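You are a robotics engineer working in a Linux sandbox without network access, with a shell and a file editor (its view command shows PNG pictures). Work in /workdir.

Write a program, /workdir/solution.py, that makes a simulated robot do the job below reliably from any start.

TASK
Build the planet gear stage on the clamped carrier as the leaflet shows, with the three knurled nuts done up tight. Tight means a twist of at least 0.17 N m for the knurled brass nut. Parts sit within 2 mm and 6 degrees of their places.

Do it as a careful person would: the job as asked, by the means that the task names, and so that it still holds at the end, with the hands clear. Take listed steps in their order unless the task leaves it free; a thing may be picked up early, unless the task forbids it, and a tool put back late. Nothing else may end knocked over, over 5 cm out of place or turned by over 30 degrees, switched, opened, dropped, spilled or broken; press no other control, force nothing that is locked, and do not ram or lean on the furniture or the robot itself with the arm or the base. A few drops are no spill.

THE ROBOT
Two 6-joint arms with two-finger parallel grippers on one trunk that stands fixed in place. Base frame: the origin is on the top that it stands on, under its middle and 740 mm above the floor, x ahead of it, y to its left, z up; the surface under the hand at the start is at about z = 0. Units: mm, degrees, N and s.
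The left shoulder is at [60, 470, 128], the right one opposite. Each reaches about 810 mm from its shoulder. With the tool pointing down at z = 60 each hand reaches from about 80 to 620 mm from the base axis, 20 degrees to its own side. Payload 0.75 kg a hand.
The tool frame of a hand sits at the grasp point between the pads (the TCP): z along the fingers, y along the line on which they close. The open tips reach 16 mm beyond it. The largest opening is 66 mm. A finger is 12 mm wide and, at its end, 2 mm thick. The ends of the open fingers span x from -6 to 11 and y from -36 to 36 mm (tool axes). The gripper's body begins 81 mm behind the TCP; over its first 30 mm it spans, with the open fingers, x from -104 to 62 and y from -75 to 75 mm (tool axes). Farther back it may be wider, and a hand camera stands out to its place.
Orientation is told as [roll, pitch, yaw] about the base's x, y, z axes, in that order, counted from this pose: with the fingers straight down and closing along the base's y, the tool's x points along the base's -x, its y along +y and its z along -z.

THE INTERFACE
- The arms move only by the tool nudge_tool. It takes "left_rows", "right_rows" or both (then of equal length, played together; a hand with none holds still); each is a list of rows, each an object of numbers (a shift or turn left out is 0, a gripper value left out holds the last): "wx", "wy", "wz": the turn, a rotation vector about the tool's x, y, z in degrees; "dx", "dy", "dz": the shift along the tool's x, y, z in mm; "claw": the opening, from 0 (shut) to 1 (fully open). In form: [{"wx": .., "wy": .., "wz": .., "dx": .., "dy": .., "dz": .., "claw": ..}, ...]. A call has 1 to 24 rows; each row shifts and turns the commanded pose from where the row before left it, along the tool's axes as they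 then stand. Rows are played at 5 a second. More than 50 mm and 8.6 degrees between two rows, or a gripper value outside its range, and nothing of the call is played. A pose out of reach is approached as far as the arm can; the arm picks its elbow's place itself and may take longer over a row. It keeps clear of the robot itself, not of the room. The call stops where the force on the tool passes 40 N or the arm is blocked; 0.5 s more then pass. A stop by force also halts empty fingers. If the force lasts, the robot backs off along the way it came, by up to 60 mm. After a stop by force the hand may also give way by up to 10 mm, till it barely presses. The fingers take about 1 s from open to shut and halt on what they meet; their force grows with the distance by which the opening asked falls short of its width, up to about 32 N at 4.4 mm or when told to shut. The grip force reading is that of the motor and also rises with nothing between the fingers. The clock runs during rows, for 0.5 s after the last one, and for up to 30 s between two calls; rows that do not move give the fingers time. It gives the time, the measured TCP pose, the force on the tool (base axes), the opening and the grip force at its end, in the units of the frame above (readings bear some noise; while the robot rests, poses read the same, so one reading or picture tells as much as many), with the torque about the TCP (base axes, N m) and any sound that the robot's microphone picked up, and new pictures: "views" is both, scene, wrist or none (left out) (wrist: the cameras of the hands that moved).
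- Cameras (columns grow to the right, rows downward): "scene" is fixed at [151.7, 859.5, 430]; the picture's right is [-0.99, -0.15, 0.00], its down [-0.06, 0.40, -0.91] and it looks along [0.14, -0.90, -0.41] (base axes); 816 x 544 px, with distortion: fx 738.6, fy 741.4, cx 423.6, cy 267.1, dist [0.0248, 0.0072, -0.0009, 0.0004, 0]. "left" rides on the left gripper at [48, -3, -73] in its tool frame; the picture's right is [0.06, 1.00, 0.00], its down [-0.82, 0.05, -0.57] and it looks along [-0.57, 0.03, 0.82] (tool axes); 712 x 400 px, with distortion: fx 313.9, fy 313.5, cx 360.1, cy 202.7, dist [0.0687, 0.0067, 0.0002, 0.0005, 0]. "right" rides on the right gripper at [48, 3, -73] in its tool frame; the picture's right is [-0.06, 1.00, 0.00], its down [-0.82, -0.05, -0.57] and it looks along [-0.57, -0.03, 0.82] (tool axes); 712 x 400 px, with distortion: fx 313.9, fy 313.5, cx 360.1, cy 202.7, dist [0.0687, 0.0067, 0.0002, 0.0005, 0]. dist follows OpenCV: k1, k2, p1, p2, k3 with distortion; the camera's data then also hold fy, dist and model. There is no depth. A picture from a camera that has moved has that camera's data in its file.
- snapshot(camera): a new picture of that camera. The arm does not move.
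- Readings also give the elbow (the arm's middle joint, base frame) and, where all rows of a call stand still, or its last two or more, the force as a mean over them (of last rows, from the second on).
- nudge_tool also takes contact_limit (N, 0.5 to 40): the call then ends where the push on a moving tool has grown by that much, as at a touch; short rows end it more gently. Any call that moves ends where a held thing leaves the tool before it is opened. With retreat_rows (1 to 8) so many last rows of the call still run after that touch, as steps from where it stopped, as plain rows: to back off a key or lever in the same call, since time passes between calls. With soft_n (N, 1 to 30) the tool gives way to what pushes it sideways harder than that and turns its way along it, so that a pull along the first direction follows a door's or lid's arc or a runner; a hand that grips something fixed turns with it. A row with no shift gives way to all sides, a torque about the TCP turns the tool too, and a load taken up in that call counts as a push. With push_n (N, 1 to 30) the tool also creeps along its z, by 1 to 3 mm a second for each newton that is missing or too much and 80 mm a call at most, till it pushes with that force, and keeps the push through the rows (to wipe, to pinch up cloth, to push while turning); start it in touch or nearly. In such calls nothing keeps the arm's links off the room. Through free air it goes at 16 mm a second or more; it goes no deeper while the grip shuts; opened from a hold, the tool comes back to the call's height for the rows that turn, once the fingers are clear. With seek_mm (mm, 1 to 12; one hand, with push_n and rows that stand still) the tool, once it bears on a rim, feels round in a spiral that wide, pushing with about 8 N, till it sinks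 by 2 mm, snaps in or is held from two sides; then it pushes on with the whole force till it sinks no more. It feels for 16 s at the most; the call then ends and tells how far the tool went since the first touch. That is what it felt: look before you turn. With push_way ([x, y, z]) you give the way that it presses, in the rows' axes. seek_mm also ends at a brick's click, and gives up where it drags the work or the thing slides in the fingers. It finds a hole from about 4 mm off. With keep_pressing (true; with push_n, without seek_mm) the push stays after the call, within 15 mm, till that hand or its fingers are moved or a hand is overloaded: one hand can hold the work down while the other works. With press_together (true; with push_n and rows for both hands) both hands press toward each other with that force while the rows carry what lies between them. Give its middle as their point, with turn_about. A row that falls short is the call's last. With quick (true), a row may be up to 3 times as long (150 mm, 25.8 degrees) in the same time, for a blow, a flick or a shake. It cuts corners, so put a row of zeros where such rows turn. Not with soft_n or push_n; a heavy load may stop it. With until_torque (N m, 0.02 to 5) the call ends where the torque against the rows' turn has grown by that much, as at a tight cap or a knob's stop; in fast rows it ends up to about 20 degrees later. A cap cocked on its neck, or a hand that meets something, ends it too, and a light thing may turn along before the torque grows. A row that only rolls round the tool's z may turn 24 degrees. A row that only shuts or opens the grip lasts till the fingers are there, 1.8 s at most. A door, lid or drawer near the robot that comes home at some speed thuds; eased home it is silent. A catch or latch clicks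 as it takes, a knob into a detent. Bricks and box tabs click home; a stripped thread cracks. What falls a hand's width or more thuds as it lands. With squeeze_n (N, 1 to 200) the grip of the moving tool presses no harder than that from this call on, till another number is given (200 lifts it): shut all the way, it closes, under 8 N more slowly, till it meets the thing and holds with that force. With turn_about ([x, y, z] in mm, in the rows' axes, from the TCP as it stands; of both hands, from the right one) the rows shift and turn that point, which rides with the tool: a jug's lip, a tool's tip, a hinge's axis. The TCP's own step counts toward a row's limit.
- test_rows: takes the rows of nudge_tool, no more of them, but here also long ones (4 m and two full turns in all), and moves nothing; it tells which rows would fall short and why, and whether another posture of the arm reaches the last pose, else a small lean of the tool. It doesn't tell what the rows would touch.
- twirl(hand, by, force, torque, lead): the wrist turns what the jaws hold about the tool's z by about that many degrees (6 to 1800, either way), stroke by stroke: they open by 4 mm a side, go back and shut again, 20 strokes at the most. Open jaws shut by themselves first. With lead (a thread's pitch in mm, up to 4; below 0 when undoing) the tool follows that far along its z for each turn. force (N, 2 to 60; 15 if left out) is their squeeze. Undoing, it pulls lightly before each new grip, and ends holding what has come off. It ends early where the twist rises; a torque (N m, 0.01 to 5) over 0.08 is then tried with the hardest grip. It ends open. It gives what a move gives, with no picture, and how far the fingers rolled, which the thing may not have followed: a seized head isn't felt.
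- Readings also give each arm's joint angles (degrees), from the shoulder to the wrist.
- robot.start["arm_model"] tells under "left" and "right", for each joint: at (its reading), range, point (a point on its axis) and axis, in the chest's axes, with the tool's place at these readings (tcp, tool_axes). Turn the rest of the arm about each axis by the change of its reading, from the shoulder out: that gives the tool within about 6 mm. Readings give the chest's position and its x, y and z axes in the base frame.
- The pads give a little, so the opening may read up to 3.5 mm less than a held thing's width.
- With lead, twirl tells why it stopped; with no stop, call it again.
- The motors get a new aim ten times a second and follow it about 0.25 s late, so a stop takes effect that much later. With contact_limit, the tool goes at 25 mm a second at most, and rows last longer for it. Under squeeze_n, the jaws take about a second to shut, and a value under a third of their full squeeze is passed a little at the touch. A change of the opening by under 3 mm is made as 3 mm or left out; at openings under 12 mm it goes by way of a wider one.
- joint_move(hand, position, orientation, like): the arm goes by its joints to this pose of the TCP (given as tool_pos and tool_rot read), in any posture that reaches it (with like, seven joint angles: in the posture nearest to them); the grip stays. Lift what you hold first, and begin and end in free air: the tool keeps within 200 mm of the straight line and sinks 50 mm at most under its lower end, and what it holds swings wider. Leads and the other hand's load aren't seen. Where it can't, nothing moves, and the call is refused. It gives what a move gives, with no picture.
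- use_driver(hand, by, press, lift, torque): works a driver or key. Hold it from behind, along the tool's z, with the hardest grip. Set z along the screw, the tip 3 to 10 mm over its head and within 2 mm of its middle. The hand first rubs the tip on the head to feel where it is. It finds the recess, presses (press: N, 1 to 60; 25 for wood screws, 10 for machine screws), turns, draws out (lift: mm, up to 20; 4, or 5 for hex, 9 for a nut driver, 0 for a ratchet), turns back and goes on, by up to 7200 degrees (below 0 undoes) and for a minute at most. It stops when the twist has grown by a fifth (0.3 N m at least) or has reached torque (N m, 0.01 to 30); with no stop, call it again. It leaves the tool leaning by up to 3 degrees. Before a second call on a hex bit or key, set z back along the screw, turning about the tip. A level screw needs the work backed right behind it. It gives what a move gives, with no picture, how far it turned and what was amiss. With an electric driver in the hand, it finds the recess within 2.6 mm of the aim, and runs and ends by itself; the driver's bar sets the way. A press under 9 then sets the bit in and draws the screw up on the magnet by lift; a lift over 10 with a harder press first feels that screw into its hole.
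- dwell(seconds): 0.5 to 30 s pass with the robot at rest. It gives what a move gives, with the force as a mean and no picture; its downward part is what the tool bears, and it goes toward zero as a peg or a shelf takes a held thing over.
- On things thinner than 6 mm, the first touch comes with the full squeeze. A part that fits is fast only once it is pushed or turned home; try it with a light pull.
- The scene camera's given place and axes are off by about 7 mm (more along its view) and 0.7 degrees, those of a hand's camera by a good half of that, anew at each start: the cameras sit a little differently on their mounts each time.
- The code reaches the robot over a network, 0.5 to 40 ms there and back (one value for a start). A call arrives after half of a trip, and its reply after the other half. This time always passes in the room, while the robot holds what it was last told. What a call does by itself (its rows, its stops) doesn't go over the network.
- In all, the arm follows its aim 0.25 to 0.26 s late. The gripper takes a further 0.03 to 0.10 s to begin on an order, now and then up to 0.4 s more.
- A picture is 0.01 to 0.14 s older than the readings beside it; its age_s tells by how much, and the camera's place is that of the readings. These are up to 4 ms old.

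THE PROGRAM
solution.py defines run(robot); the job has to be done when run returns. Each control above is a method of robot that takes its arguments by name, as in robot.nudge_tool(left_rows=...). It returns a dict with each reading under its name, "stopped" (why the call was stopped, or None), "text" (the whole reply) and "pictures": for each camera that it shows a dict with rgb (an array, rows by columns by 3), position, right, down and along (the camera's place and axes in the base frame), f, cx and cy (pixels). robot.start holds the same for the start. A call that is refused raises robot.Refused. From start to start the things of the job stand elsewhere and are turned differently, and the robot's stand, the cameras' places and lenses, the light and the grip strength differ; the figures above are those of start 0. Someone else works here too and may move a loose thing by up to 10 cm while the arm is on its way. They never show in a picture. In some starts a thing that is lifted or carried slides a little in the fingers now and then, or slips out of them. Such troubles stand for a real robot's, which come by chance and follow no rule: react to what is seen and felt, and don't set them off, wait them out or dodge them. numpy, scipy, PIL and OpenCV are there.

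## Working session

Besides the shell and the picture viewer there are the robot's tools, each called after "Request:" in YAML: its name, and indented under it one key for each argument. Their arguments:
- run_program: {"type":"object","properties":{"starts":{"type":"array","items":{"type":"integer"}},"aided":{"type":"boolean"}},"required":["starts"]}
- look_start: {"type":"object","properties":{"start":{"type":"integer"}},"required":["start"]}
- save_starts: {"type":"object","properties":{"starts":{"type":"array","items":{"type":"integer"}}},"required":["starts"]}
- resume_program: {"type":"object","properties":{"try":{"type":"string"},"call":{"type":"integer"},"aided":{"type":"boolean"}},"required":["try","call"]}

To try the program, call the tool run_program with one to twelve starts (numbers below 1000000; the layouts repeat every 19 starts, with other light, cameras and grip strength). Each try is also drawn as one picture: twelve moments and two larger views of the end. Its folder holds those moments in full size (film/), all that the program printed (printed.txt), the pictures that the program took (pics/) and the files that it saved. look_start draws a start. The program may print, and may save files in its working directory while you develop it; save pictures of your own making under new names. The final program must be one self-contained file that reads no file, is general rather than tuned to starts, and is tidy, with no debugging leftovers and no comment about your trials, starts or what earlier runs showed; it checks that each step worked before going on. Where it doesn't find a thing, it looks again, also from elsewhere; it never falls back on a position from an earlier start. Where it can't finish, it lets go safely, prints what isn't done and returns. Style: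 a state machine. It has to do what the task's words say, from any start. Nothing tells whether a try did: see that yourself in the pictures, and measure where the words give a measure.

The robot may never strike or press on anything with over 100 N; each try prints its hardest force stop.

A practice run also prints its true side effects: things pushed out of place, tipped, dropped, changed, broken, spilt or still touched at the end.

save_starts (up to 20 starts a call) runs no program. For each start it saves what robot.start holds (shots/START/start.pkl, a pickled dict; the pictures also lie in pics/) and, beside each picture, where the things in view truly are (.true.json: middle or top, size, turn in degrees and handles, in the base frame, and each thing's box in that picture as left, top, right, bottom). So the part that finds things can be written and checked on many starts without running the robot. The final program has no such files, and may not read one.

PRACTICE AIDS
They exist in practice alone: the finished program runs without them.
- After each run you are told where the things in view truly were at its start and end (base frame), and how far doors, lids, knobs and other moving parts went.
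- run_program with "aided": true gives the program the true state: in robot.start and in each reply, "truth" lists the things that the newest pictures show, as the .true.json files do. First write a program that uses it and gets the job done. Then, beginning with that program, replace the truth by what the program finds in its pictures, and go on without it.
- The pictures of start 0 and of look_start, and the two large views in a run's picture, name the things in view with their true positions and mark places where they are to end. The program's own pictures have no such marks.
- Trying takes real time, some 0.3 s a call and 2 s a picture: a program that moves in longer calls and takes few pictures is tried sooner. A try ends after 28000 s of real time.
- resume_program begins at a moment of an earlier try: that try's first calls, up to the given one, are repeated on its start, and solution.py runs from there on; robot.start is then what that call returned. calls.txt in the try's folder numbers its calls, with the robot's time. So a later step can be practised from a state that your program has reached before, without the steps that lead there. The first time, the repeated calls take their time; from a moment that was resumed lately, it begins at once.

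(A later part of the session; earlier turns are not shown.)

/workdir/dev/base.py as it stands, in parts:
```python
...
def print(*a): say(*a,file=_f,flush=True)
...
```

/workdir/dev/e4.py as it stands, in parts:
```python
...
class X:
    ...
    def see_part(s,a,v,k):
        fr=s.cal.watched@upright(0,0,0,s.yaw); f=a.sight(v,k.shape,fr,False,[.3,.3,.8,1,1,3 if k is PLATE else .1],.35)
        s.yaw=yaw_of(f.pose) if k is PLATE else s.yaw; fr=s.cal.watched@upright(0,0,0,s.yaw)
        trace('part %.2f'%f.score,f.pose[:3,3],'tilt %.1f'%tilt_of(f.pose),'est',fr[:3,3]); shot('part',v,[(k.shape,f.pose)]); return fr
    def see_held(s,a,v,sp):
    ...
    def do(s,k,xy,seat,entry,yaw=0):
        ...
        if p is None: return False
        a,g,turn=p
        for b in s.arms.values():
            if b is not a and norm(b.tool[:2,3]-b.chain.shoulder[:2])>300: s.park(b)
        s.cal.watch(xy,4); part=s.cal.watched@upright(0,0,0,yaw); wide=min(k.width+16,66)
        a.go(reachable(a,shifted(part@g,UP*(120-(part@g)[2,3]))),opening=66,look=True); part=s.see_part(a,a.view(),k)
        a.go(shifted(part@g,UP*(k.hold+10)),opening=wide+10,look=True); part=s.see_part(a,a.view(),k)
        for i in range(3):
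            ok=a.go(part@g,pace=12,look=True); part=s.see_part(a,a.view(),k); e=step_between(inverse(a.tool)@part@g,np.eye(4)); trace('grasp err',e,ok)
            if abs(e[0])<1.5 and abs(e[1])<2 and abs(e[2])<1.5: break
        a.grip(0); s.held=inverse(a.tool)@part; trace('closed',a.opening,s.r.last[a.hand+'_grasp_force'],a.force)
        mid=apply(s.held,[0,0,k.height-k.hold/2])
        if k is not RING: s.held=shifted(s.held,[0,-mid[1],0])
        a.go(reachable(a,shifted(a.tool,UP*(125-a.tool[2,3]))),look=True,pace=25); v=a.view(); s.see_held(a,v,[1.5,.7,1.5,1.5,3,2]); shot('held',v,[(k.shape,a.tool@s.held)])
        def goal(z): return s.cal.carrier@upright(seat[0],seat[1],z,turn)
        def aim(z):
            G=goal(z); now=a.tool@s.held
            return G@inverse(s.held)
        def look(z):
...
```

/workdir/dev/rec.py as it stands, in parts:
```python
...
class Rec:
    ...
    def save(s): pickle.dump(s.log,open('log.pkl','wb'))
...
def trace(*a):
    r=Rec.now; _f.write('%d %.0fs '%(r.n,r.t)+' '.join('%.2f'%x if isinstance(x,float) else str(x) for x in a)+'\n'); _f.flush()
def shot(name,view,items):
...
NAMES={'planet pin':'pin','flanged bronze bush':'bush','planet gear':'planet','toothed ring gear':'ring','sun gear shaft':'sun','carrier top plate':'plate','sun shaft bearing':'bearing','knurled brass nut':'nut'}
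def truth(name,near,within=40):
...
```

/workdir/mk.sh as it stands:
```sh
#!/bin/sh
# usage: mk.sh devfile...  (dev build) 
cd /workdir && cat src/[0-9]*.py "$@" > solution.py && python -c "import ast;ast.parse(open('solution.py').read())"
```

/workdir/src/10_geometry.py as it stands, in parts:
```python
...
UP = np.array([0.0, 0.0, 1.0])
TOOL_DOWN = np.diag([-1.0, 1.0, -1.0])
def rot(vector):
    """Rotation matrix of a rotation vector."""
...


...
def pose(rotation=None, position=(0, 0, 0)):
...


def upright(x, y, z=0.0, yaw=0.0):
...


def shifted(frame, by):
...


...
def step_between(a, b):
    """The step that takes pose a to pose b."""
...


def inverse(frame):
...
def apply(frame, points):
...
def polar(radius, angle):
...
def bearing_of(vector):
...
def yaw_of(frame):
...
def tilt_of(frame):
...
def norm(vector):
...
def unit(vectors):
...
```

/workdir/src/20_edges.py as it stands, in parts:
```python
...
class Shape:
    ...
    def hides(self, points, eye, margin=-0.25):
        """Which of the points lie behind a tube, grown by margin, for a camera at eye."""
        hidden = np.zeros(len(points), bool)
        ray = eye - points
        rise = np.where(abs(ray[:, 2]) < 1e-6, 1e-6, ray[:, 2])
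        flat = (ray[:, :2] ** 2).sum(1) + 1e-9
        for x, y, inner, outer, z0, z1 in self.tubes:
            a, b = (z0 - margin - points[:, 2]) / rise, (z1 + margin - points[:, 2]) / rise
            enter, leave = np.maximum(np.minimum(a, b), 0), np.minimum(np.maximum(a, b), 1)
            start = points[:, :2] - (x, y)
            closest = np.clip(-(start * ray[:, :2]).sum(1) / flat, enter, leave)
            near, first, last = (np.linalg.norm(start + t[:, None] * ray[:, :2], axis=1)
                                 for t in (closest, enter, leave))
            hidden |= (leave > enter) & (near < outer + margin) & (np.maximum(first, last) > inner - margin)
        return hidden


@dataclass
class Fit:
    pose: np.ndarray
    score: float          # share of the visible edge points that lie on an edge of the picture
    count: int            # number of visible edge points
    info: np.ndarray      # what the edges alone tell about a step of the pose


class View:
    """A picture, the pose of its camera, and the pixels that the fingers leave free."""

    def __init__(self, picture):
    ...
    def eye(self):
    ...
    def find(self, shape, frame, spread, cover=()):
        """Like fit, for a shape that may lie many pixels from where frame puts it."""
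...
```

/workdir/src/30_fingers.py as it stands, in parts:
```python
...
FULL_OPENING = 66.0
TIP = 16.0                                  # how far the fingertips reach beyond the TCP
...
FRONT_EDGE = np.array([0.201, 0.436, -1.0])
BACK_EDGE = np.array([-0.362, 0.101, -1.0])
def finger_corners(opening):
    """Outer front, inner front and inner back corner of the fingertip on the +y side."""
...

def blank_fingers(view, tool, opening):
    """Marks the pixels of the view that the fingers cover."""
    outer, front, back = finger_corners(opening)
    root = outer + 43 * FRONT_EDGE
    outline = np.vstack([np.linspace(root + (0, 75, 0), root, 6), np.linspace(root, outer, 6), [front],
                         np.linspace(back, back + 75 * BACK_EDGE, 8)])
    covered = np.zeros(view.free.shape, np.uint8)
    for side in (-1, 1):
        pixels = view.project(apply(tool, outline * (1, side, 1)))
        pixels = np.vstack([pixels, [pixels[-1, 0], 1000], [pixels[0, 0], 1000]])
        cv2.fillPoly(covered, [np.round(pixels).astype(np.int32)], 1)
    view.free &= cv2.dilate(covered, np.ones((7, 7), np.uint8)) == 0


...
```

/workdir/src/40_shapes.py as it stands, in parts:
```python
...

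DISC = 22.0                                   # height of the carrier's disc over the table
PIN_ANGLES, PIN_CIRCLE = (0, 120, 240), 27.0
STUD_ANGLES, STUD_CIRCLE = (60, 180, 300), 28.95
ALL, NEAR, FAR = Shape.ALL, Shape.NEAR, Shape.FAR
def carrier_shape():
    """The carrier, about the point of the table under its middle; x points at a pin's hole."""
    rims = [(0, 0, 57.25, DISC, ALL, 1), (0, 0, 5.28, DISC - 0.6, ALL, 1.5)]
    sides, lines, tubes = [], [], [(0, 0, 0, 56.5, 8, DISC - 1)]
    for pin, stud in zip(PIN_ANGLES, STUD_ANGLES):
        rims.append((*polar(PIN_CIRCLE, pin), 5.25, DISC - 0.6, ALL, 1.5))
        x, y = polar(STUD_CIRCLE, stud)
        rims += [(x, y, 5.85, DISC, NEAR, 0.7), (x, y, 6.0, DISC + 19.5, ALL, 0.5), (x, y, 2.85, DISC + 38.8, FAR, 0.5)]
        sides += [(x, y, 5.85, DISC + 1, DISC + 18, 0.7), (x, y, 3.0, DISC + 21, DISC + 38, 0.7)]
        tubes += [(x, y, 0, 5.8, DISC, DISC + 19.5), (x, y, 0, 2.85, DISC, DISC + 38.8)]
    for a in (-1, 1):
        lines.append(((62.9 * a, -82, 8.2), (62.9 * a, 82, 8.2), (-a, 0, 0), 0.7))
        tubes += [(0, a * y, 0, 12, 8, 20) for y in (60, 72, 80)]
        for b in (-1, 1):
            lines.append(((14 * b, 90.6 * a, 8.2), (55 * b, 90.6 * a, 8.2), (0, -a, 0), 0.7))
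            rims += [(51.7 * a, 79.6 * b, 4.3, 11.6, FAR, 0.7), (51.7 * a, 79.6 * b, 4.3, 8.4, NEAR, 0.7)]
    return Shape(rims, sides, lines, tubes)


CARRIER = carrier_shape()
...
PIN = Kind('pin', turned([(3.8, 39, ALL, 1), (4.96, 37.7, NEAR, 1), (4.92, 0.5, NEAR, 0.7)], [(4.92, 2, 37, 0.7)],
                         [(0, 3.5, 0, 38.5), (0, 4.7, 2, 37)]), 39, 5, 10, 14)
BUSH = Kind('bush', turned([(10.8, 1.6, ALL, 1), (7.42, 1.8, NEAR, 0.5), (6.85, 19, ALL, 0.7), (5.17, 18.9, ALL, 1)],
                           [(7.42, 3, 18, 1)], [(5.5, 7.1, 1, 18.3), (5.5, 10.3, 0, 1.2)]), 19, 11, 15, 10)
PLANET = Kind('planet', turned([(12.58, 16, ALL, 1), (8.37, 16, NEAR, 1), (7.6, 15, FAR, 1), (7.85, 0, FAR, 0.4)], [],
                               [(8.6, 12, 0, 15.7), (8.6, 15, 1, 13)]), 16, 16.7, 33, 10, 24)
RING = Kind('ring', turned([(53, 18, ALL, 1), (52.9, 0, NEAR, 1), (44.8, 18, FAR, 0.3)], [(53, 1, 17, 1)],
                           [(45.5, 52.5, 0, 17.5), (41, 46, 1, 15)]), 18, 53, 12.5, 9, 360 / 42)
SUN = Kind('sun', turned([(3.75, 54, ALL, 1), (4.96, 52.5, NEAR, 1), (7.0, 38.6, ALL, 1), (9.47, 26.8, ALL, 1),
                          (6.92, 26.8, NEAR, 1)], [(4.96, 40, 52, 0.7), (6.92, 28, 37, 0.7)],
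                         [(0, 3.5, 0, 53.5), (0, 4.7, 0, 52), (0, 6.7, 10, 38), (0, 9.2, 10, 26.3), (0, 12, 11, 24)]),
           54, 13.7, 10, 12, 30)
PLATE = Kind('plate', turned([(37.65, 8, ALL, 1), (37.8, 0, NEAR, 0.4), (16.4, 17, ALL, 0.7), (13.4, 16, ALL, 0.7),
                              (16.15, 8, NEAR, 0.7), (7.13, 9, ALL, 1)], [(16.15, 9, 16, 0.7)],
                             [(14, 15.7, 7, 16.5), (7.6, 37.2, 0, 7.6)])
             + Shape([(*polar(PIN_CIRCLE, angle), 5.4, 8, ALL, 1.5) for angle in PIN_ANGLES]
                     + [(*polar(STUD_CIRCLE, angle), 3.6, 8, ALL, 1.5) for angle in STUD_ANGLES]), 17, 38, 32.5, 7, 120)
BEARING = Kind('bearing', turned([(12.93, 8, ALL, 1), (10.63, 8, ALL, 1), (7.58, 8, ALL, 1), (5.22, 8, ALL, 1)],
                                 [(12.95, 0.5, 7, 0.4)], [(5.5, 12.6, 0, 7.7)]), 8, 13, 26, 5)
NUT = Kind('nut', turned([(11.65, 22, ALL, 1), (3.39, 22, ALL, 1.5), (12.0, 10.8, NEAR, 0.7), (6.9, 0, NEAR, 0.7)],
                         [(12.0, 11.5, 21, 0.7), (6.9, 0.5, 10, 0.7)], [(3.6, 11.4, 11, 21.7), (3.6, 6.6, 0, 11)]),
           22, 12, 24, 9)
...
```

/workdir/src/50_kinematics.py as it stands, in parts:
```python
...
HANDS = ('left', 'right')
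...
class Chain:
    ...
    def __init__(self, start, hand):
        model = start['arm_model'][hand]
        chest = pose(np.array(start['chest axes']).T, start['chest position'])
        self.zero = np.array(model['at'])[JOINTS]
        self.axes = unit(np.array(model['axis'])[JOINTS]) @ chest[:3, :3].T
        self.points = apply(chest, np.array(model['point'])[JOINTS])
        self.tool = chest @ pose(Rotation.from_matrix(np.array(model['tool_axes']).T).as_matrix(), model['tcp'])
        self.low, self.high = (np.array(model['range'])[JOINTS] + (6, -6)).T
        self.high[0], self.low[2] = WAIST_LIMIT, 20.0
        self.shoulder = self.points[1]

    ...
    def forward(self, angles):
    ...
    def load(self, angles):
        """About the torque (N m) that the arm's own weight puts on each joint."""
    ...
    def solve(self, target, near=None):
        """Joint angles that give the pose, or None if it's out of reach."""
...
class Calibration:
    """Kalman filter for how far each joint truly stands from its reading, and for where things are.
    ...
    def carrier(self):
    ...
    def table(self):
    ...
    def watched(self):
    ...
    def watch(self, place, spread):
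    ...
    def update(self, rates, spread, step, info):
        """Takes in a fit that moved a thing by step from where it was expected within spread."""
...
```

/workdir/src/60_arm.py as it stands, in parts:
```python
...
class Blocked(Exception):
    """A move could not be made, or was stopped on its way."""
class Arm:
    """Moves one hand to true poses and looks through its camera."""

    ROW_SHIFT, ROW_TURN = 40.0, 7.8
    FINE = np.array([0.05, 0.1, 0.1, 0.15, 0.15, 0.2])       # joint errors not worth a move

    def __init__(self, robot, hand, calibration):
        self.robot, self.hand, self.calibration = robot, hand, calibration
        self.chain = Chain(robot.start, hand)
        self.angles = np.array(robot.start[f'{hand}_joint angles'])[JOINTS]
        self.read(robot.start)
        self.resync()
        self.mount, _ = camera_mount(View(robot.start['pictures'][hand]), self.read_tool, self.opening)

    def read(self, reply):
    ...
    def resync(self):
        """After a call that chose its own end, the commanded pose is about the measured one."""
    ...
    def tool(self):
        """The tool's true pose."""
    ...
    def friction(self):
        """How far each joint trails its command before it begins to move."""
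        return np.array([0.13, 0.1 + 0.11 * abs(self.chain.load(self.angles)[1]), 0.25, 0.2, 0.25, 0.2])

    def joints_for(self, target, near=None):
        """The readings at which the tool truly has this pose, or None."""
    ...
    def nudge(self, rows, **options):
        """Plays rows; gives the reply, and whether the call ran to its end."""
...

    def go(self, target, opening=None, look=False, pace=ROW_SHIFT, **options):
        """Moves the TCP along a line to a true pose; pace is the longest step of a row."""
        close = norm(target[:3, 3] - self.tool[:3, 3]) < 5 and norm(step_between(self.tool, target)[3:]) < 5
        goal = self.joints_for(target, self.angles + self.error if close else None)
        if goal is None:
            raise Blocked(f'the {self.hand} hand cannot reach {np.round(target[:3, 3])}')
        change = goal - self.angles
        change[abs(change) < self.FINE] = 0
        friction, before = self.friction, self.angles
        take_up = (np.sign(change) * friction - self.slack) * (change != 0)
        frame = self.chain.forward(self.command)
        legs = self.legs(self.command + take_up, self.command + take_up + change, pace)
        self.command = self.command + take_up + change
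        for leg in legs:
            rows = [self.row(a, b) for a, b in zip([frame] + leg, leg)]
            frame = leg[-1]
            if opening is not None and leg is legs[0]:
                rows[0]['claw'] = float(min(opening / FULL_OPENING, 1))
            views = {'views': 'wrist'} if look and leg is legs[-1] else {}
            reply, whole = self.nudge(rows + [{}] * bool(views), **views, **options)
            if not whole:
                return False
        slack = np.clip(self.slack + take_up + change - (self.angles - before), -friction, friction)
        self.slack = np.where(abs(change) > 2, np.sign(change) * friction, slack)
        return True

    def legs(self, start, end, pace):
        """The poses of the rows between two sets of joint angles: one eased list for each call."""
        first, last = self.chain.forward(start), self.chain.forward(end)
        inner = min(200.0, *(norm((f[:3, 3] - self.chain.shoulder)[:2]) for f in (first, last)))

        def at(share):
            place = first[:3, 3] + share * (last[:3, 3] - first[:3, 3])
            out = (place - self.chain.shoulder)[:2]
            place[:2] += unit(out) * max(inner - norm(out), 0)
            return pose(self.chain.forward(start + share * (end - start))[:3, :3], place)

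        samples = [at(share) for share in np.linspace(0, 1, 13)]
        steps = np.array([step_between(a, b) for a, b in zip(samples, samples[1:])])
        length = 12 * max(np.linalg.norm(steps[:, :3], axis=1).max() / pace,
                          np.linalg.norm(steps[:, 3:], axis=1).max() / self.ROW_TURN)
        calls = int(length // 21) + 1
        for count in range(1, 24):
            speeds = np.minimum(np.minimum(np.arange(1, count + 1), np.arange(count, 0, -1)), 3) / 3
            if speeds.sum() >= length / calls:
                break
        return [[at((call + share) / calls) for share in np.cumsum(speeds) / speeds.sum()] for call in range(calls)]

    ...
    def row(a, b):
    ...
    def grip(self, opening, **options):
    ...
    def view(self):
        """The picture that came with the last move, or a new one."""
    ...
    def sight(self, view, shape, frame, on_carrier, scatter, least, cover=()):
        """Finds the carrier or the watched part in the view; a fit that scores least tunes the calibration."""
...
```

```bash
cd /workdir; python - <<'E'
import re
p='src/40_shapes.py'; s=open(p).read()
s=s.replace("DISC = 22.0 ","DISC = 24.0 ")
s=s.replace("[(0, 0, 0, 56.5, 8, DISC - 1)]","[(0, 0, 0, 56.5, 10, DISC - 1)]")
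s=s.replace("((62.9 * a, -82, 8.2), (62.9 * a, 82, 8.2)","((62.9 * a, -82, 10.2), (62.9 * a, 82, 10.2)")
s=s.replace("(0, a * y, 0, 12, 8, 20)","(0, a * y, 0, 12, 10, 22)")
s=s.replace("((14 * b, 90.6 * a, 8.2), (55 * b, 90.6 * a, 8.2)","((14 * b, 90.6 * a, 10.2), (55 * b, 90.6 * a, 10.2)")
s=s.replace("4.3, 11.6, FAR","4.3, 13.6, FAR").replace("4.3, 8.4, NEAR","4.3, 10.4, NEAR")
open(p,'w').write(s)

p='src/20_edges.py'; s=open(p).read()
s=s.replace('''        return hidden


@dataclass
class Fit:''','''        return hidden

    def gap(self, points):
        """How near the points come to a tube."""
        x, y, inner, outer, z0, z1 = self.tubes.T[:, :, None]
        radius = np.hypot(points[:, 0] - x, points[:, 1] - y)
        aside = np.maximum(radius - outer, np.where(inner > 0, inner - radius, -99))
        over = np.maximum(points[:, 2] - z1, z0 - points[:, 2])
        apart = np.hypot(np.maximum(aside, 0), np.maximum(over, 0)) + np.minimum(np.maximum(aside, over), 0)
        return float(apart.min(initial=99))


@dataclass
class Fit:''')
open(p,'w').write(s)

p='src/30_fingers.py'; s=open(p).read()
s=s.replace('''def blank_fingers(''','''def finger_points(opening):
    """Points all over the lower part of both fingers."""
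    outer, front, back = finger_corners(opening)
    sections = []
    for height in (0, 3, 6, 10, 14, 19, 25, 32, 43):
        a, b = outer + height * FRONT_EDGE, back + height * BACK_EDGE
        sections += [np.linspace(a, (b[0], a[1], a[2]), 4), np.linspace((a[0], b[1], a[2]), b, 4)]
    return np.vstack([np.vstack(sections) * (1, side, 1) for side in (-1, 1)])


def blank_fingers(''')
open(p,'w').write(s)

p='src/60_arm.py'; s=open(p).read()
a=s.index("    def go(self"); b=s.index("    def legs(")
s=s[:a]+'''    def go(self, target, **options):
        """Moves the TCP along a line to a true pose."""
        close = norm(target[:3, 3] - self.tool[:3, 3]) < 25 and norm(step_between(self.tool, target)[3:]) < 10
        goal = self.joints_for(target, self.angles + self.error if close else None)
        if goal is None:
            raise Blocked(f'the {self.hand} hand cannot reach {np.round(target[:3, 3])}')
        return self.turn(goal - self.angles, **options)

    def turn(self, change, opening=None, look=False, pace=ROW_SHIFT, touching=False, run_up=False):
        """Turns the joints by so much, allowing for their friction; pace is the longest step of a row.

        Where the hand may be touching, what a joint falls short is kept as its push.
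        With run_up, sticky joints first back away, so that they come to rest as they did last time.
        """
        change = change * (abs(change) >= self.FINE)
        friction, before = self.friction, self.angles
        swing = run_up * (change != 0) * self.RUN_UP * np.where(self.slack < 0, -1, 1)
        way = np.where(swing != 0, np.sign(swing), np.sign(change))
        take_up = (way * friction - self.slack) * (change != 0)
        start, end = self.command + take_up, self.command + take_up + change
        legs = self.legs(start, end, pace)
        if swing.any():
            legs = [[self.chain.forward(end - share * swing) for share in (1, 1, 0.5, 0)]]
        frame, self.command = self.chain.forward(self.command), end
        for leg in legs:
            rows = [self.row(a, b) for a, b in zip([frame] + leg, leg)]
            frame = leg[-1]
            if opening is not None and leg is legs[0]:
                rows[0]['claw'] = float(min(opening / FULL_OPENING, 1))
            views = {'views': 'wrist'} if look and leg is legs[-1] else {}
            reply, whole = self.nudge(rows + [{}] * bool(views), **views)
            if not whole:
                return False
        moved = self.angles - before
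        self.slack = self.slack + take_up + change - moved
        if not touching:
            self.slack = np.where((way * moved > 0.3) | (swing != 0), way * friction,
                                  np.clip(self.slack, -friction, friction))
        return True

    def slide(self, point, by, twist=0.0, **options):
        """Shifts a point that rides with the tool sideways and turns the tool about the vertical.

        Only the waist and the wrist move, so the height stays as it is.
        """
        rates = self.chain.rates(self.angles + self.error, point)[np.ix_([0, 1, 5], [0, 4, 5])]
        change = np.zeros(6)
        change[[0, 4, 5]] = np.linalg.solve(rates, [by[0], by[1], twist])
        change[5] *= twist != 0
        return self.turn(change, **options)

    def sink(self, depth, **options):
        """Lowers the hand by its shoulder alone, which presses only lightly on what it meets."""
        change = np.zeros(6)
        change[1] = -depth / self.chain.rates(self.angles)[2, 1]
        return self.turn(change, pace=4, touching=True, **options)

    def drift(self, point):
        """How far a point that rides with the tool goes sideways for each millimetre that the hand sinks."""
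        rates = self.chain.rates(self.angles + self.error, point)[:3, 1]
        return -rates[:2] / rates[2]

'''+s[b:]
s=s.replace('''    FINE = np.array([0.05, 0.1, 0.1, 0.15, 0.15, 0.2])       # joint errors not worth a move
''','''    FINE = np.array([0.02, 0.1, 0.1, 0.15, 0.06, 0.2])       # joint errors not worth a move
    RUN_UP = np.array([0.5, 0, 0, 0, 1.3, 1.5])
''')
s=s.replace("0.25, 0.2, 0.25, 0.2])","0.35, 0.2, 0.3, 0.25])")
open(p,'w').write(s)
E
cat > src/65_plan.py <<'E'
# ---------------------------------------------------------------- where the parts go, and how to hold them

@dataclass(frozen=True, eq=False)
class Slot:
    """A part's place on the carrier; heights are those of the part's foot over the table."""

    kind: Kind
    place: tuple
    seat: float
    entry: float        # where it first meets a close fit
    loose: float        # where the fingers let go of it

    def frame(self, carrier, height, turn=0.0):
        return carrier @ upright(*self.place, height, turn)


def leaflet():
    """The slots in the order of the leaflet's steps."""
    pins = [tuple(polar(PIN_CIRCLE, angle)) for angle in PIN_ANGLES]
    studs = [tuple(polar(STUD_CIRCLE, angle)) for angle in STUD_ANGLES]
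    steps = [(PIN, pins, -12, 0, -10), (BUSH, pins, 0, 27.5, 3), (PLANET, pins, 2, 19, 5), (RING, [(0, 0)], 0, 18, 9),
             (SUN, [(0, 0)], -12, 7, -10), (PLATE, [(0, 0)], 20, 39, 22), (BEARING, [(0, 0)], 29, 42, 34.5),
             (NUT, studs, 28, 39, 28)]
    return [Slot(kind, place, *(DISC + height for height in heights))
            for kind, places, *heights in steps for place in places]


RING_WALL = 46.6
SPINS = np.arange(0, 360, 10)


def grasp(kind, spin, lean):
    """The tool's pose in the frame of an upright part that it holds."""
    turn = rot([0, 0, spin]) @ TOOL_DOWN @ rot([0, lean, 0])
    middle = rot([0, 0, spin]) @ [0, RING_WALL * (kind is RING), kind.height - kind.hold / 2]
    return pose(turn, middle - turn @ [0 if kind is NUT else 3, 0, TIP - kind.hold / 2])
E
cat > dev/e5.py <<'E'
import json,glob
SCATTER=[.4,.4,.4,.12,.12,.08]
def reachable(arm,target):
    out=(target[:3,3]-arm.chain.shoulder)*(1,1,0); axis=unit(np.cross(out,UP))
    for a in range(0,40,2):
        t=pose(rot(axis*a)@target[:3,:3],target[:3,3]); q=arm.joints_for(t)
        if q is not None and q[2]>30: return t
    return target
def say(o): return [l[:300] for l in o['text'].split('\n') if not l.startswith(('left_','right_','chest','truth','t:'))][:4]
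class X:
    def __init__(s,r):
        s.r=r; s.cal=Calibration(); s.arms={h:Arm(r,h,s.cal) for h in HANDS}; s.built=[]; s.held=None
    def park(s,a):
        a.go(pose(TOOL_DOWN,[a.tool[0,3],a.tool[1,3],max(a.tool[2,3],150)])) if a.tool[2,3]<100 else None
        sg=1 if a.hand=='left' else -1
        a.go(pose(rot([0,0,-sg*20])@TOOL_DOWN,a.chain.shoulder*(1,1,0)+[250,-sg*60,200]),opening=66)
    def shape(s):
        sh=CARRIER
        for k,p in s.built: sh=sh+k.shape.moved(*p)
        return sh
    def see_carrier(s,a,v):
        cover=[(s.kind.shape,a.tool@s.held)] if s.held is not None else []
        e=inverse(v.camera)@s.cal.carrier; f=a.sight(v,s.shape(),s.cal.carrier,True,SCATTER,.3,cover)
        s.cs='car %.2f n%d'%(f.score,f.count); return f
    def see_part(s,a,v,k):
        fr=s.cal.watched@upright(0,0,0,s.yaw); f=a.sight(v,k.shape,fr,False,[.3,.3,.8,1,1,3 if k is PLATE else .1],.35)
        s.yaw=yaw_of(f.pose) if k is PLATE else s.yaw; fr=s.cal.watched@upright(0,0,0,s.yaw)
        trace('part %.2f'%f.score,f.pose[:3,3],'tilt %.1f'%tilt_of(f.pose),'est',fr[:3,3]); shot('part',v,[(k.shape,f.pose)]); return fr
    def see_held(s,a,v,sp):
        T=a.tool; R=np.kron(np.eye(2),T[:3,:3]); k=s.kind
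        off=apply(inverse(s.held),[3,0,TIP-k.hold/2]); fr=T@s.held@pose(None,off)
        f=v.find(k.shape.moved(*-off),fr,R@np.diag(np.square(sp))@R.T); new=inverse(T)@f.pose@pose(None,-off)
        s.hs='held %.2f n%d %s'%(f.score,f.count,step_between(s.held,new))
        if f.score>.3: s.held=new
    def plan(s,slot,at):
        k=slot.kind; best=None; sh=s.shape(); fp=finger_points(k.width+6)
        room=[sh.gap(apply(upright(*slot.place,slot.loose)@grasp(k,spin,0),fp)) for spin in SPINS]
        for lean in (0,) if k is NUT else (0,8,-8,16,-16,24,-24,32,-32):
            if best and best[0]<abs(lean)/8: break
            for h,a in s.arms.items():
                def cost(T):
                    q=a.joints_for(T); return 1e3 if q is None else abs(q[5])/120+max(0,45-q[2])/12+max(0,q[0]-72)/4
                G=[grasp(k,spin,lean) for spin in SPINS]
                c1=np.array([cost(at@g) for g in G]); c2=np.array([cost(slot.frame(s.cal.carrier,slot.entry)@g)+max(0,6-rm)/2 for g,rm in zip(G,room)])
                C=c1[:,None]+c2[None]+abs(lean)/8
                if k is PLATE: C+=1e3*((SPINS[:,None]-SPINS)%120!=0)
                i,j=np.unravel_index(C.argmin(),C.shape)
                if best is None or C[i,j]<best[0]: best=(C[i,j],a,G[i],SPINS[j]-SPINS[i],SPINS[i],lean,room[j],max(room))
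        trace('PLAN',k.name,best[0],best[1].hand,best[3:]); return best[1:4] if best[0]<100 else None
    def do(s,slot,xy,yaw=0):
        k=s.kind=slot.kind; s.yaw=yaw; p=s.plan(slot,upright(*xy,s.cal.table,yaw))
        if p is None: return False
        a,g,turn=p
        for b in s.arms.values():
            if b is not a and norm(b.tool[:2,3]-b.chain.shoulder[:2])>300: s.park(b)
        s.cal.watch(xy,4); part=s.cal.watched@upright(0,0,0,yaw); wide=min(k.width+16,66)
        a.go(reachable(a,shifted(part@g,UP*(130-(part@g)[2,3]))),opening=66,look=True); part=s.see_part(a,a.view(),k)
        a.go(shifted(part@g,UP*(k.hold+10)),opening=wide+10,look=True); part=s.see_part(a,a.view(),k)
        for i in range(3):
            ok=a.go(part@g,pace=12,look=True); part=s.see_part(a,a.view(),k); e=step_between(inverse(a.tool)@part@g,np.eye(4)); trace('grasp err',e,ok)
            if abs(e[0])<1.5 and abs(e[1])<2 and abs(e[2])<1.5: break
        a.grip(0,squeeze_n=200); s.held=inverse(a.tool)@part; trace('closed',a.opening,s.r.last[a.hand+'_grasp_force'],a.force)
        mid=apply(s.held,inverse(g)[:3,:3].T@[0,0,0]+apply(g,[0,0,TIP-k.hold/2])); s.held=shifted(s.held,[0,-mid[1],0])
        a.go(reachable(a,shifted(a.tool,UP*100)),look=True,pace=25); v=a.view(); s.see_held(a,v,[1.5,.7,1.5,1.5 if k is not RING else 5,3,2]); trace(s.hs,a.opening); shot('held',v,[(k.shape,a.tool@s.held)])
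        s.job=(slot,a.hand,turn); s.mark('lift')
        return s.place()
    def mark(s,name):
        s.r.save(); pickle.dump(s,open('ck_%d.pkl'%s.r.n,'wb')); trace('CHECKPOINT',name,s.r.n)
    def place(s):
        slot,h,turn=s.job; a=s.arms[h]; k=slot.kind
        def goal(z): return slot.frame(s.cal.carrier,z,turn)
        def aim(z): return goal(z)@inverse(s.held)
        def foot(): return (a.tool@s.held)[:3,3]
        def height(): return foot()[2]-s.cal.table
        def look(z):
            v=a.view(); f=s.see_carrier(a,v); s.see_held(a,v,[.7,.3,.7,.5,1.5,1]); e=step_between(slot.frame(f.pose if f.score>.3 else s.cal.carrier,z,turn),a.tool@s.held); trace(s.cs,s.hs,'ERR',e,'F',a.force,truth(k.name,goal(z)[:2,3],15))
            shot('place',v,[(s.shape(),f.pose,[(k.shape,a.tool@s.held)]),(k.shape,a.tool@s.held,[(s.shape(),s.cal.carrier)])]); return e
        top=DISC+72
        a.go(reachable(a,aim(top)),look=True); look(top)
        mid=max(slot.entry+16,DISC+48*(k in (PLATE,PLANET,RING,SUN)))
        a.go(reachable(a,aim(mid)),look=True,pace=15); look(mid)
        a.go(aim(slot.entry+5),look=True,pace=8)
        for i in range(6):
            e=look(slot.entry); miss=e[:2]+a.drift(foot())*e[2]; tw=-e[5] if k is PLATE and abs(e[5])>.4 else 0
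            trace('  miss',miss,'%.2f'%norm(miss))
            if norm(miss)<.45 and not tw or i==5: break
            if norm(e[3:5])>2 or e[2]>9: a.go(aim(slot.entry+5),look=True,pace=8)
            else: a.slide(foot(),-miss,tw,run_up=True,look=True)
        def state(tag): trace('   ',tag,'h %.1f'%(height()-slot.entry),'xy',foot()[:2]-goal(0)[:2,3],'F',a.force,'slack %.2f'%a.slack[1],(truth(k.name,goal(0)[:2,3],15) or [0,0,0])[1:3])
        def search(level):
            centre=foot()[:2].copy()
            for n in range(1,26):
                off=polar(min(.5+.11*n,3),n*65)
                a.slide(foot(),centre+off-foot()[:2],touching=True); state('search%d'%n)
                if height()<level-1.8: return True
            return False
        a.sink(height()-slot.entry+4.5); state('sink')
        if height()>slot.entry-2.5: a.sink(5); state('sink2')
        if height()>slot.entry-2.5:
            look(slot.entry); ok=search(height()); a.sink(4); state('sink3'); look(slot.entry)
        if k is NUT:
            s.mark('nut'); return s.nut()
        for i in range(8):
            before=height()
            if before<slot.loose+1.2: break
            a.go(shifted(a.tool,np.r_[.5*(goal(0)[:2,3]-foot()[:2]),-min(7,before-slot.loose+1.5)]),pace=4,touching=True); state('lower')
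            if before-height()<1.2:
                a.sink(5); state('sink')
                if before-height()<1.2 and (before<slot.loose+3 or not search(height())): break
        look(slot.loose)
        if height()>slot.entry-2.5: trace('NOT IN'); s.mark('fail'); raise Blocked('not in')
        a.sink(-.9); a.grip(k.width+6); s.held=None
        return s.leave()
    def leave(s):
        slot,h,turn=s.job; a=s.arms[h]; k=slot.kind; G=slot.frame(s.cal.carrier,slot.seat,turn)
        a.go(reachable(a,shifted(a.tool,UP*(DISC+75-a.tool[2,3]+TIP))),pace=15,look=True)
        v=a.view(); s.see_carrier(a,v); f=v.find(k.shape,G,np.diag(np.square([1,1,4,2,2,2.])),[(s.shape(),s.cal.carrier)]); trace('PLACED',k.name,'%.2f'%f.score,step_between(G,f.pose),truth(k.name,G[:2,3],20))
        shot('done',v,[(k.shape,f.pose,[(s.shape(),s.cal.carrier)])]); s.built.append((k,(*slot.place,slot.seat,turn))); a.go(reachable(a,shifted(a.tool,UP*20))); s.mark('done'); return True
    def nut(s):
        slot,h,turn=s.job; a=s.arms[h]; G=slot.frame(s.cal.carrier,slot.seat,turn); a.sink(1)
        for i in range(5):
            o=s.r.twirl(hand=h,by=1440,force=15,torque=.25,lead=1.0); a.read(o); a.resync(); trace('TWIRL',say(o),a.opening); s.held=None
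            v=a.view(); s.see_carrier(a,v); shot('nut',v,[(s.shape(),s.cal.carrier)]); s.r.last.update(s.r.dwell(seconds=.5)); trace('  tool',step_between(G@grasp(NUT,0,0),a.tool)[:3],a.tool[:2,2],truth('nut',G[:2,3],15))
            if 'twist' in o['text'] or 'torque' in str(o['stopped']): break
        return s.leave()
    def press_test(s,a):
        P=s.cal.carrier@pose(rot([0,0,-50 if a.hand=='left' else 50])@TOOL_DOWN,[-20,-42 if a.hand=='right' else 42,DISC+TIP+5])
        a.go(shifted(P,UP*60),opening=0); a.go(shifted(P,UP*15),pace=10); a.go(P,pace=8)
        def st(t):
            a.nudge([{}]*4); np.set_printoptions(precision=2); trace('PRESS',t,a.tool[:3,3]-P[:3,3],'c-q',a.command-a.angles,'F',a.force,'tau',a.chain.rates(a.angles)[:3].T@a.force*57.3/1000); np.set_printoptions(precision=1)
        st('free')
        for d in (9,5,10,15,20,25): a.sink(d); st(d)
        a.go(shifted(P,UP*70),opening=66,pace=15)
def run(robot):
    r=Rec(robot)
    try:
        if 'arm_model' not in robot.start or robot.start['t']>0:
            name,n=open('/workdir/dev/resume.txt').read().split(); x=pickle.load(open(f'/workdir/runs/{name}/ck_{n}.pkl','rb')); r.n=int(n)
            for a in x.arms.values(): a.read(robot.start)
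            if x.held is not None: x.place()
        else:
            x=X(r); T={}; st=int(os.getcwd().split('start')[-1])%19; x.T=T; x.todo=leaflet()
            L=[t for f in glob.glob(f'/workdir/shots/{st}/pics/*.true.json') for t in json.load(open(f))]+r.start['truth']
            for t in L:
                K=T.setdefault(NAMES.get(t['name']),[])
                if all(norm(np.subtract(t['centre'][:2],c))>5 for c,_ in K): K.append((t['centre'][:2],t['yaw']))
            x.cal.state[18:20]={0:(338,-28),10:(338,-28),13:(333,-24),4:(338,-24),6:(338,-26),9:(345,-25)}[st]
            for a in x.arms.values(): x.park(a)
            for h in ('right','left'):
                a=x.arms[h]; c=x.cal.carrier[:3,3]; out=unit((c-a.chain.shoulder)*(1,1,0))
                for back,z in ((130,200),(50,120)):
                    a.go(reachable(a,pose(rot([0,0,bearing_of(out)])@TOOL_DOWN,c-back*out+UP*z)),look=True); x.see_carrier(a,a.view())
                if st in (0,13): x.press_test(a)
                if h=='right': x.park(a)
            trace(x.cal.state)
        while x.todo:
            slot=x.todo.pop(0); K=x.T[slot.kind.name]; K.sort(key=lambda t:t[0][1])
            if not K: trace('no',slot.kind.name); continue
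            xy,yaw=K.pop(-1 if slot.place[1]>5 else 0)
            x.do(slot,xy,yaw)
    except Blocked as e: trace('BLOCKED',e)
    finally:
        r.save(); print(time.time()-r.t0)
E
./mk.sh dev/rec.py dev/e5.py; python - <<'E'
import json,glob,collections
for st in (0,10,13,4,6,9):
    T={}
    for f in glob.glob(f'/workdir/shots/{st}/pics/*.true.json'):
        for t in json.load(open(f)): T.setdefault(t['name'],set()).add(tuple(t['centre'][:2]))
    print(st,{k:sorted(v) for k,v in T.items()})
E
grep -n "plate" runs/005_start8/printed.txt | head
```

```text
Traceback (most recent call last):
  File "<stdin>", line 5, in <module>
TypeError: string indices must be integers, not 'str'
```

```bash
cd /workdir; ls shots/0/pics; head -c 300 shots/0/pics/000_left.true.json; echo; head -c 300 shots/0/pics/000_scene.true.json; python - <<'E'
import json,glob,collections
for st in range(19):
    T={}
    for f in glob.glob(f'/workdir/shots/{st}/pics/*.true.json'):
        d=json.load(open(f))
        for t in d['things'] if isinstance(d,dict) else d: T.setdefault(t['name'],set()).add(tuple(t['centre'][:2]))
    print(st,sum(len(v) for v in T.values()),{k.split()[-1]+k[:1]:len(v) for k,v in T.items()})
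E
```

```text
000_left.json
000_left.png
000_left.true.json
000_right.json
000_right.png
000_right.true.json
000_scene.json
000_scene.png
000_scene.true.json
{"time_s": 0.0, "things": [{"name": "planet pin", "centre": [326.0, 76.0, 20.0], "size": [10.0, 10.0, 39.0], "yaw": 144.0, "tilt": 0, "foot_top_z": [0.0, 39.0], "box": [351, 107, 362, 126]}, {"name": "flanged bronze bush", "centre": [471.0, -118.0, 10.0], "size": [22.0, 22.0, 19.0], "yaw": -74.0, "t
{"time_s": 0.0, "things": [{"name": "planet pin", "centre": [326.0, 76.0, 20.0], "size": [10.0, 10.0, 39.0], "yaw": 144.0, "tilt": 0, "foot_top_z": [0.0, 39.0], "box": [374, 294, 383, 326]}, {"name": "flanged bronze bush", "centre": [471.0, -118.0, 10.0], "size": [22.0, 22.0, 19.0], "yaw": -74.0, "t0 16 {'pinp': 3, 'bushf': 3, 'gearp': 3, 'geart': 1, 'shafts': 1, 'platec': 1, 'bearings': 1, 'nutk': 3}
1 16 {'pinp': 3, 'bushf': 3, 'gearp': 3, 'geart': 1, 'shafts': 1, 'platec': 1, 'nutk': 3, 'goggless': 1}
2 16 {'pinp': 3, 'bushf': 3, 'gearp': 3, 'geart': 1, 'shafts': 1, 'platec': 1, 'bearings': 1, 'nutk': 3}
3 16 {'pinp': 3, 'bushf': 3, 'gearp': 3, 'geart': 1, 'shafts': 1, 'platec': 1, 'bearings': 1, 'nutk': 3}
4 16 {'pinp': 3, 'bushf': 3, 'gearp': 3, 'geart': 1, 'shafts': 1, 'platec': 1, 'bearings': 1, 'nutk': 3}
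5 16 {'pinp': 3, 'bushf': 2, 'gearp': 3, 'geart': 1, 'shafts': 1, 'platec': 1, 'bearings': 1, 'nutk': 3, 'leafletl': 1}
6 16 {'pinp': 3, 'bushf': 3, 'gearp': 3, 'geart': 1, 'shafts': 1, 'platec': 1, 'bearings': 1, 'nutk': 3}
7 15 {'pinp': 3, 'bushf': 2, 'gearp': 2, 'geart': 1, 'shafts': 1, 'platec': 1, 'bearings': 1, 'nutk': 3, 'leafletl': 1}
8 16 {'pinp': 3, 'bushf': 3, 'gearp': 3, 'geart': 1, 'shafts': 1, 'platec': 1, 'bearings': 1, 'nutk': 3}
9 16 {'pinp': 3, 'bushf': 3, 'gearp': 3, 'geart': 1, 'shafts': 1, 'platec': 1, 'bearings': 1, 'nutk': 3}
10 16 {'pinp': 3, 'bushf': 2, 'gearp': 3, 'geart': 1, 'shafts': 1, 'platec': 1, 'bearings': 1, 'nutk': 3, 'leafletl': 1}
11 16 {'pinp': 3, 'bushf': 3, 'gearp': 3, 'geart': 1, 'shafts': 1, 'platec': 1, 'nutk': 3, 'leafletl': 1}
12 16 {'pinp': 3, 'bushf': 3, 'gearp': 3, 'geart': 1, 'shafts': 1, 'platec': 1, 'bearings': 1, 'nutk': 3}
13 16 {'pinp': 3, 'bushf': 3, 'gearp': 3, 'geart': 1, 'shafts': 1, 'platec': 1, 'bearings': 1, 'nutk': 2, 'leafletl': 1}
14 16 {'pinp': 3, 'bushf': 3, 'gearp': 3, 'geart': 1, 'shafts': 1, 'platec': 1, 'bearings': 1, 'nutk': 3}
15 16 {'pinp': 2, 'bushf': 3, 'gearp': 3, 'geart': 1, 'shafts': 1, 'platec': 1, 'bearings': 1, 'nutk': 3, 'leafletl': 1}
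16 16 {'pinp': 3, 'bushf': 3, 'gearp': 3, 'geart': 1, 'shafts': 1, 'platec': 1, 'bearings': 1, 'nutk': 3}
17 15 {'pinp': 2, 'bushf': 3, 'gearp': 2, 'geart': 1, 'shafts': 1, 'platec': 1, 'bearings': 1, 'nutk': 3, 'leafletl': 1}
18 16 {'pinp': 3, 'bushf': 3, 'gearp': 3, 'geart': 1, 'shafts': 1, 'platec': 1, 'bearings': 1, 'nutk': 3}
```

```bash
cd /workdir; sed -i "s/for t in json.load(open(f))\]/for t in json.load(open(f))['things']]/; s/if st in (0,13): x.press_test/if st in (0,6): x.press_test/" dev/e5.py; ./mk.sh dev/rec.py dev/e5.py
```

```text
(no output)
```

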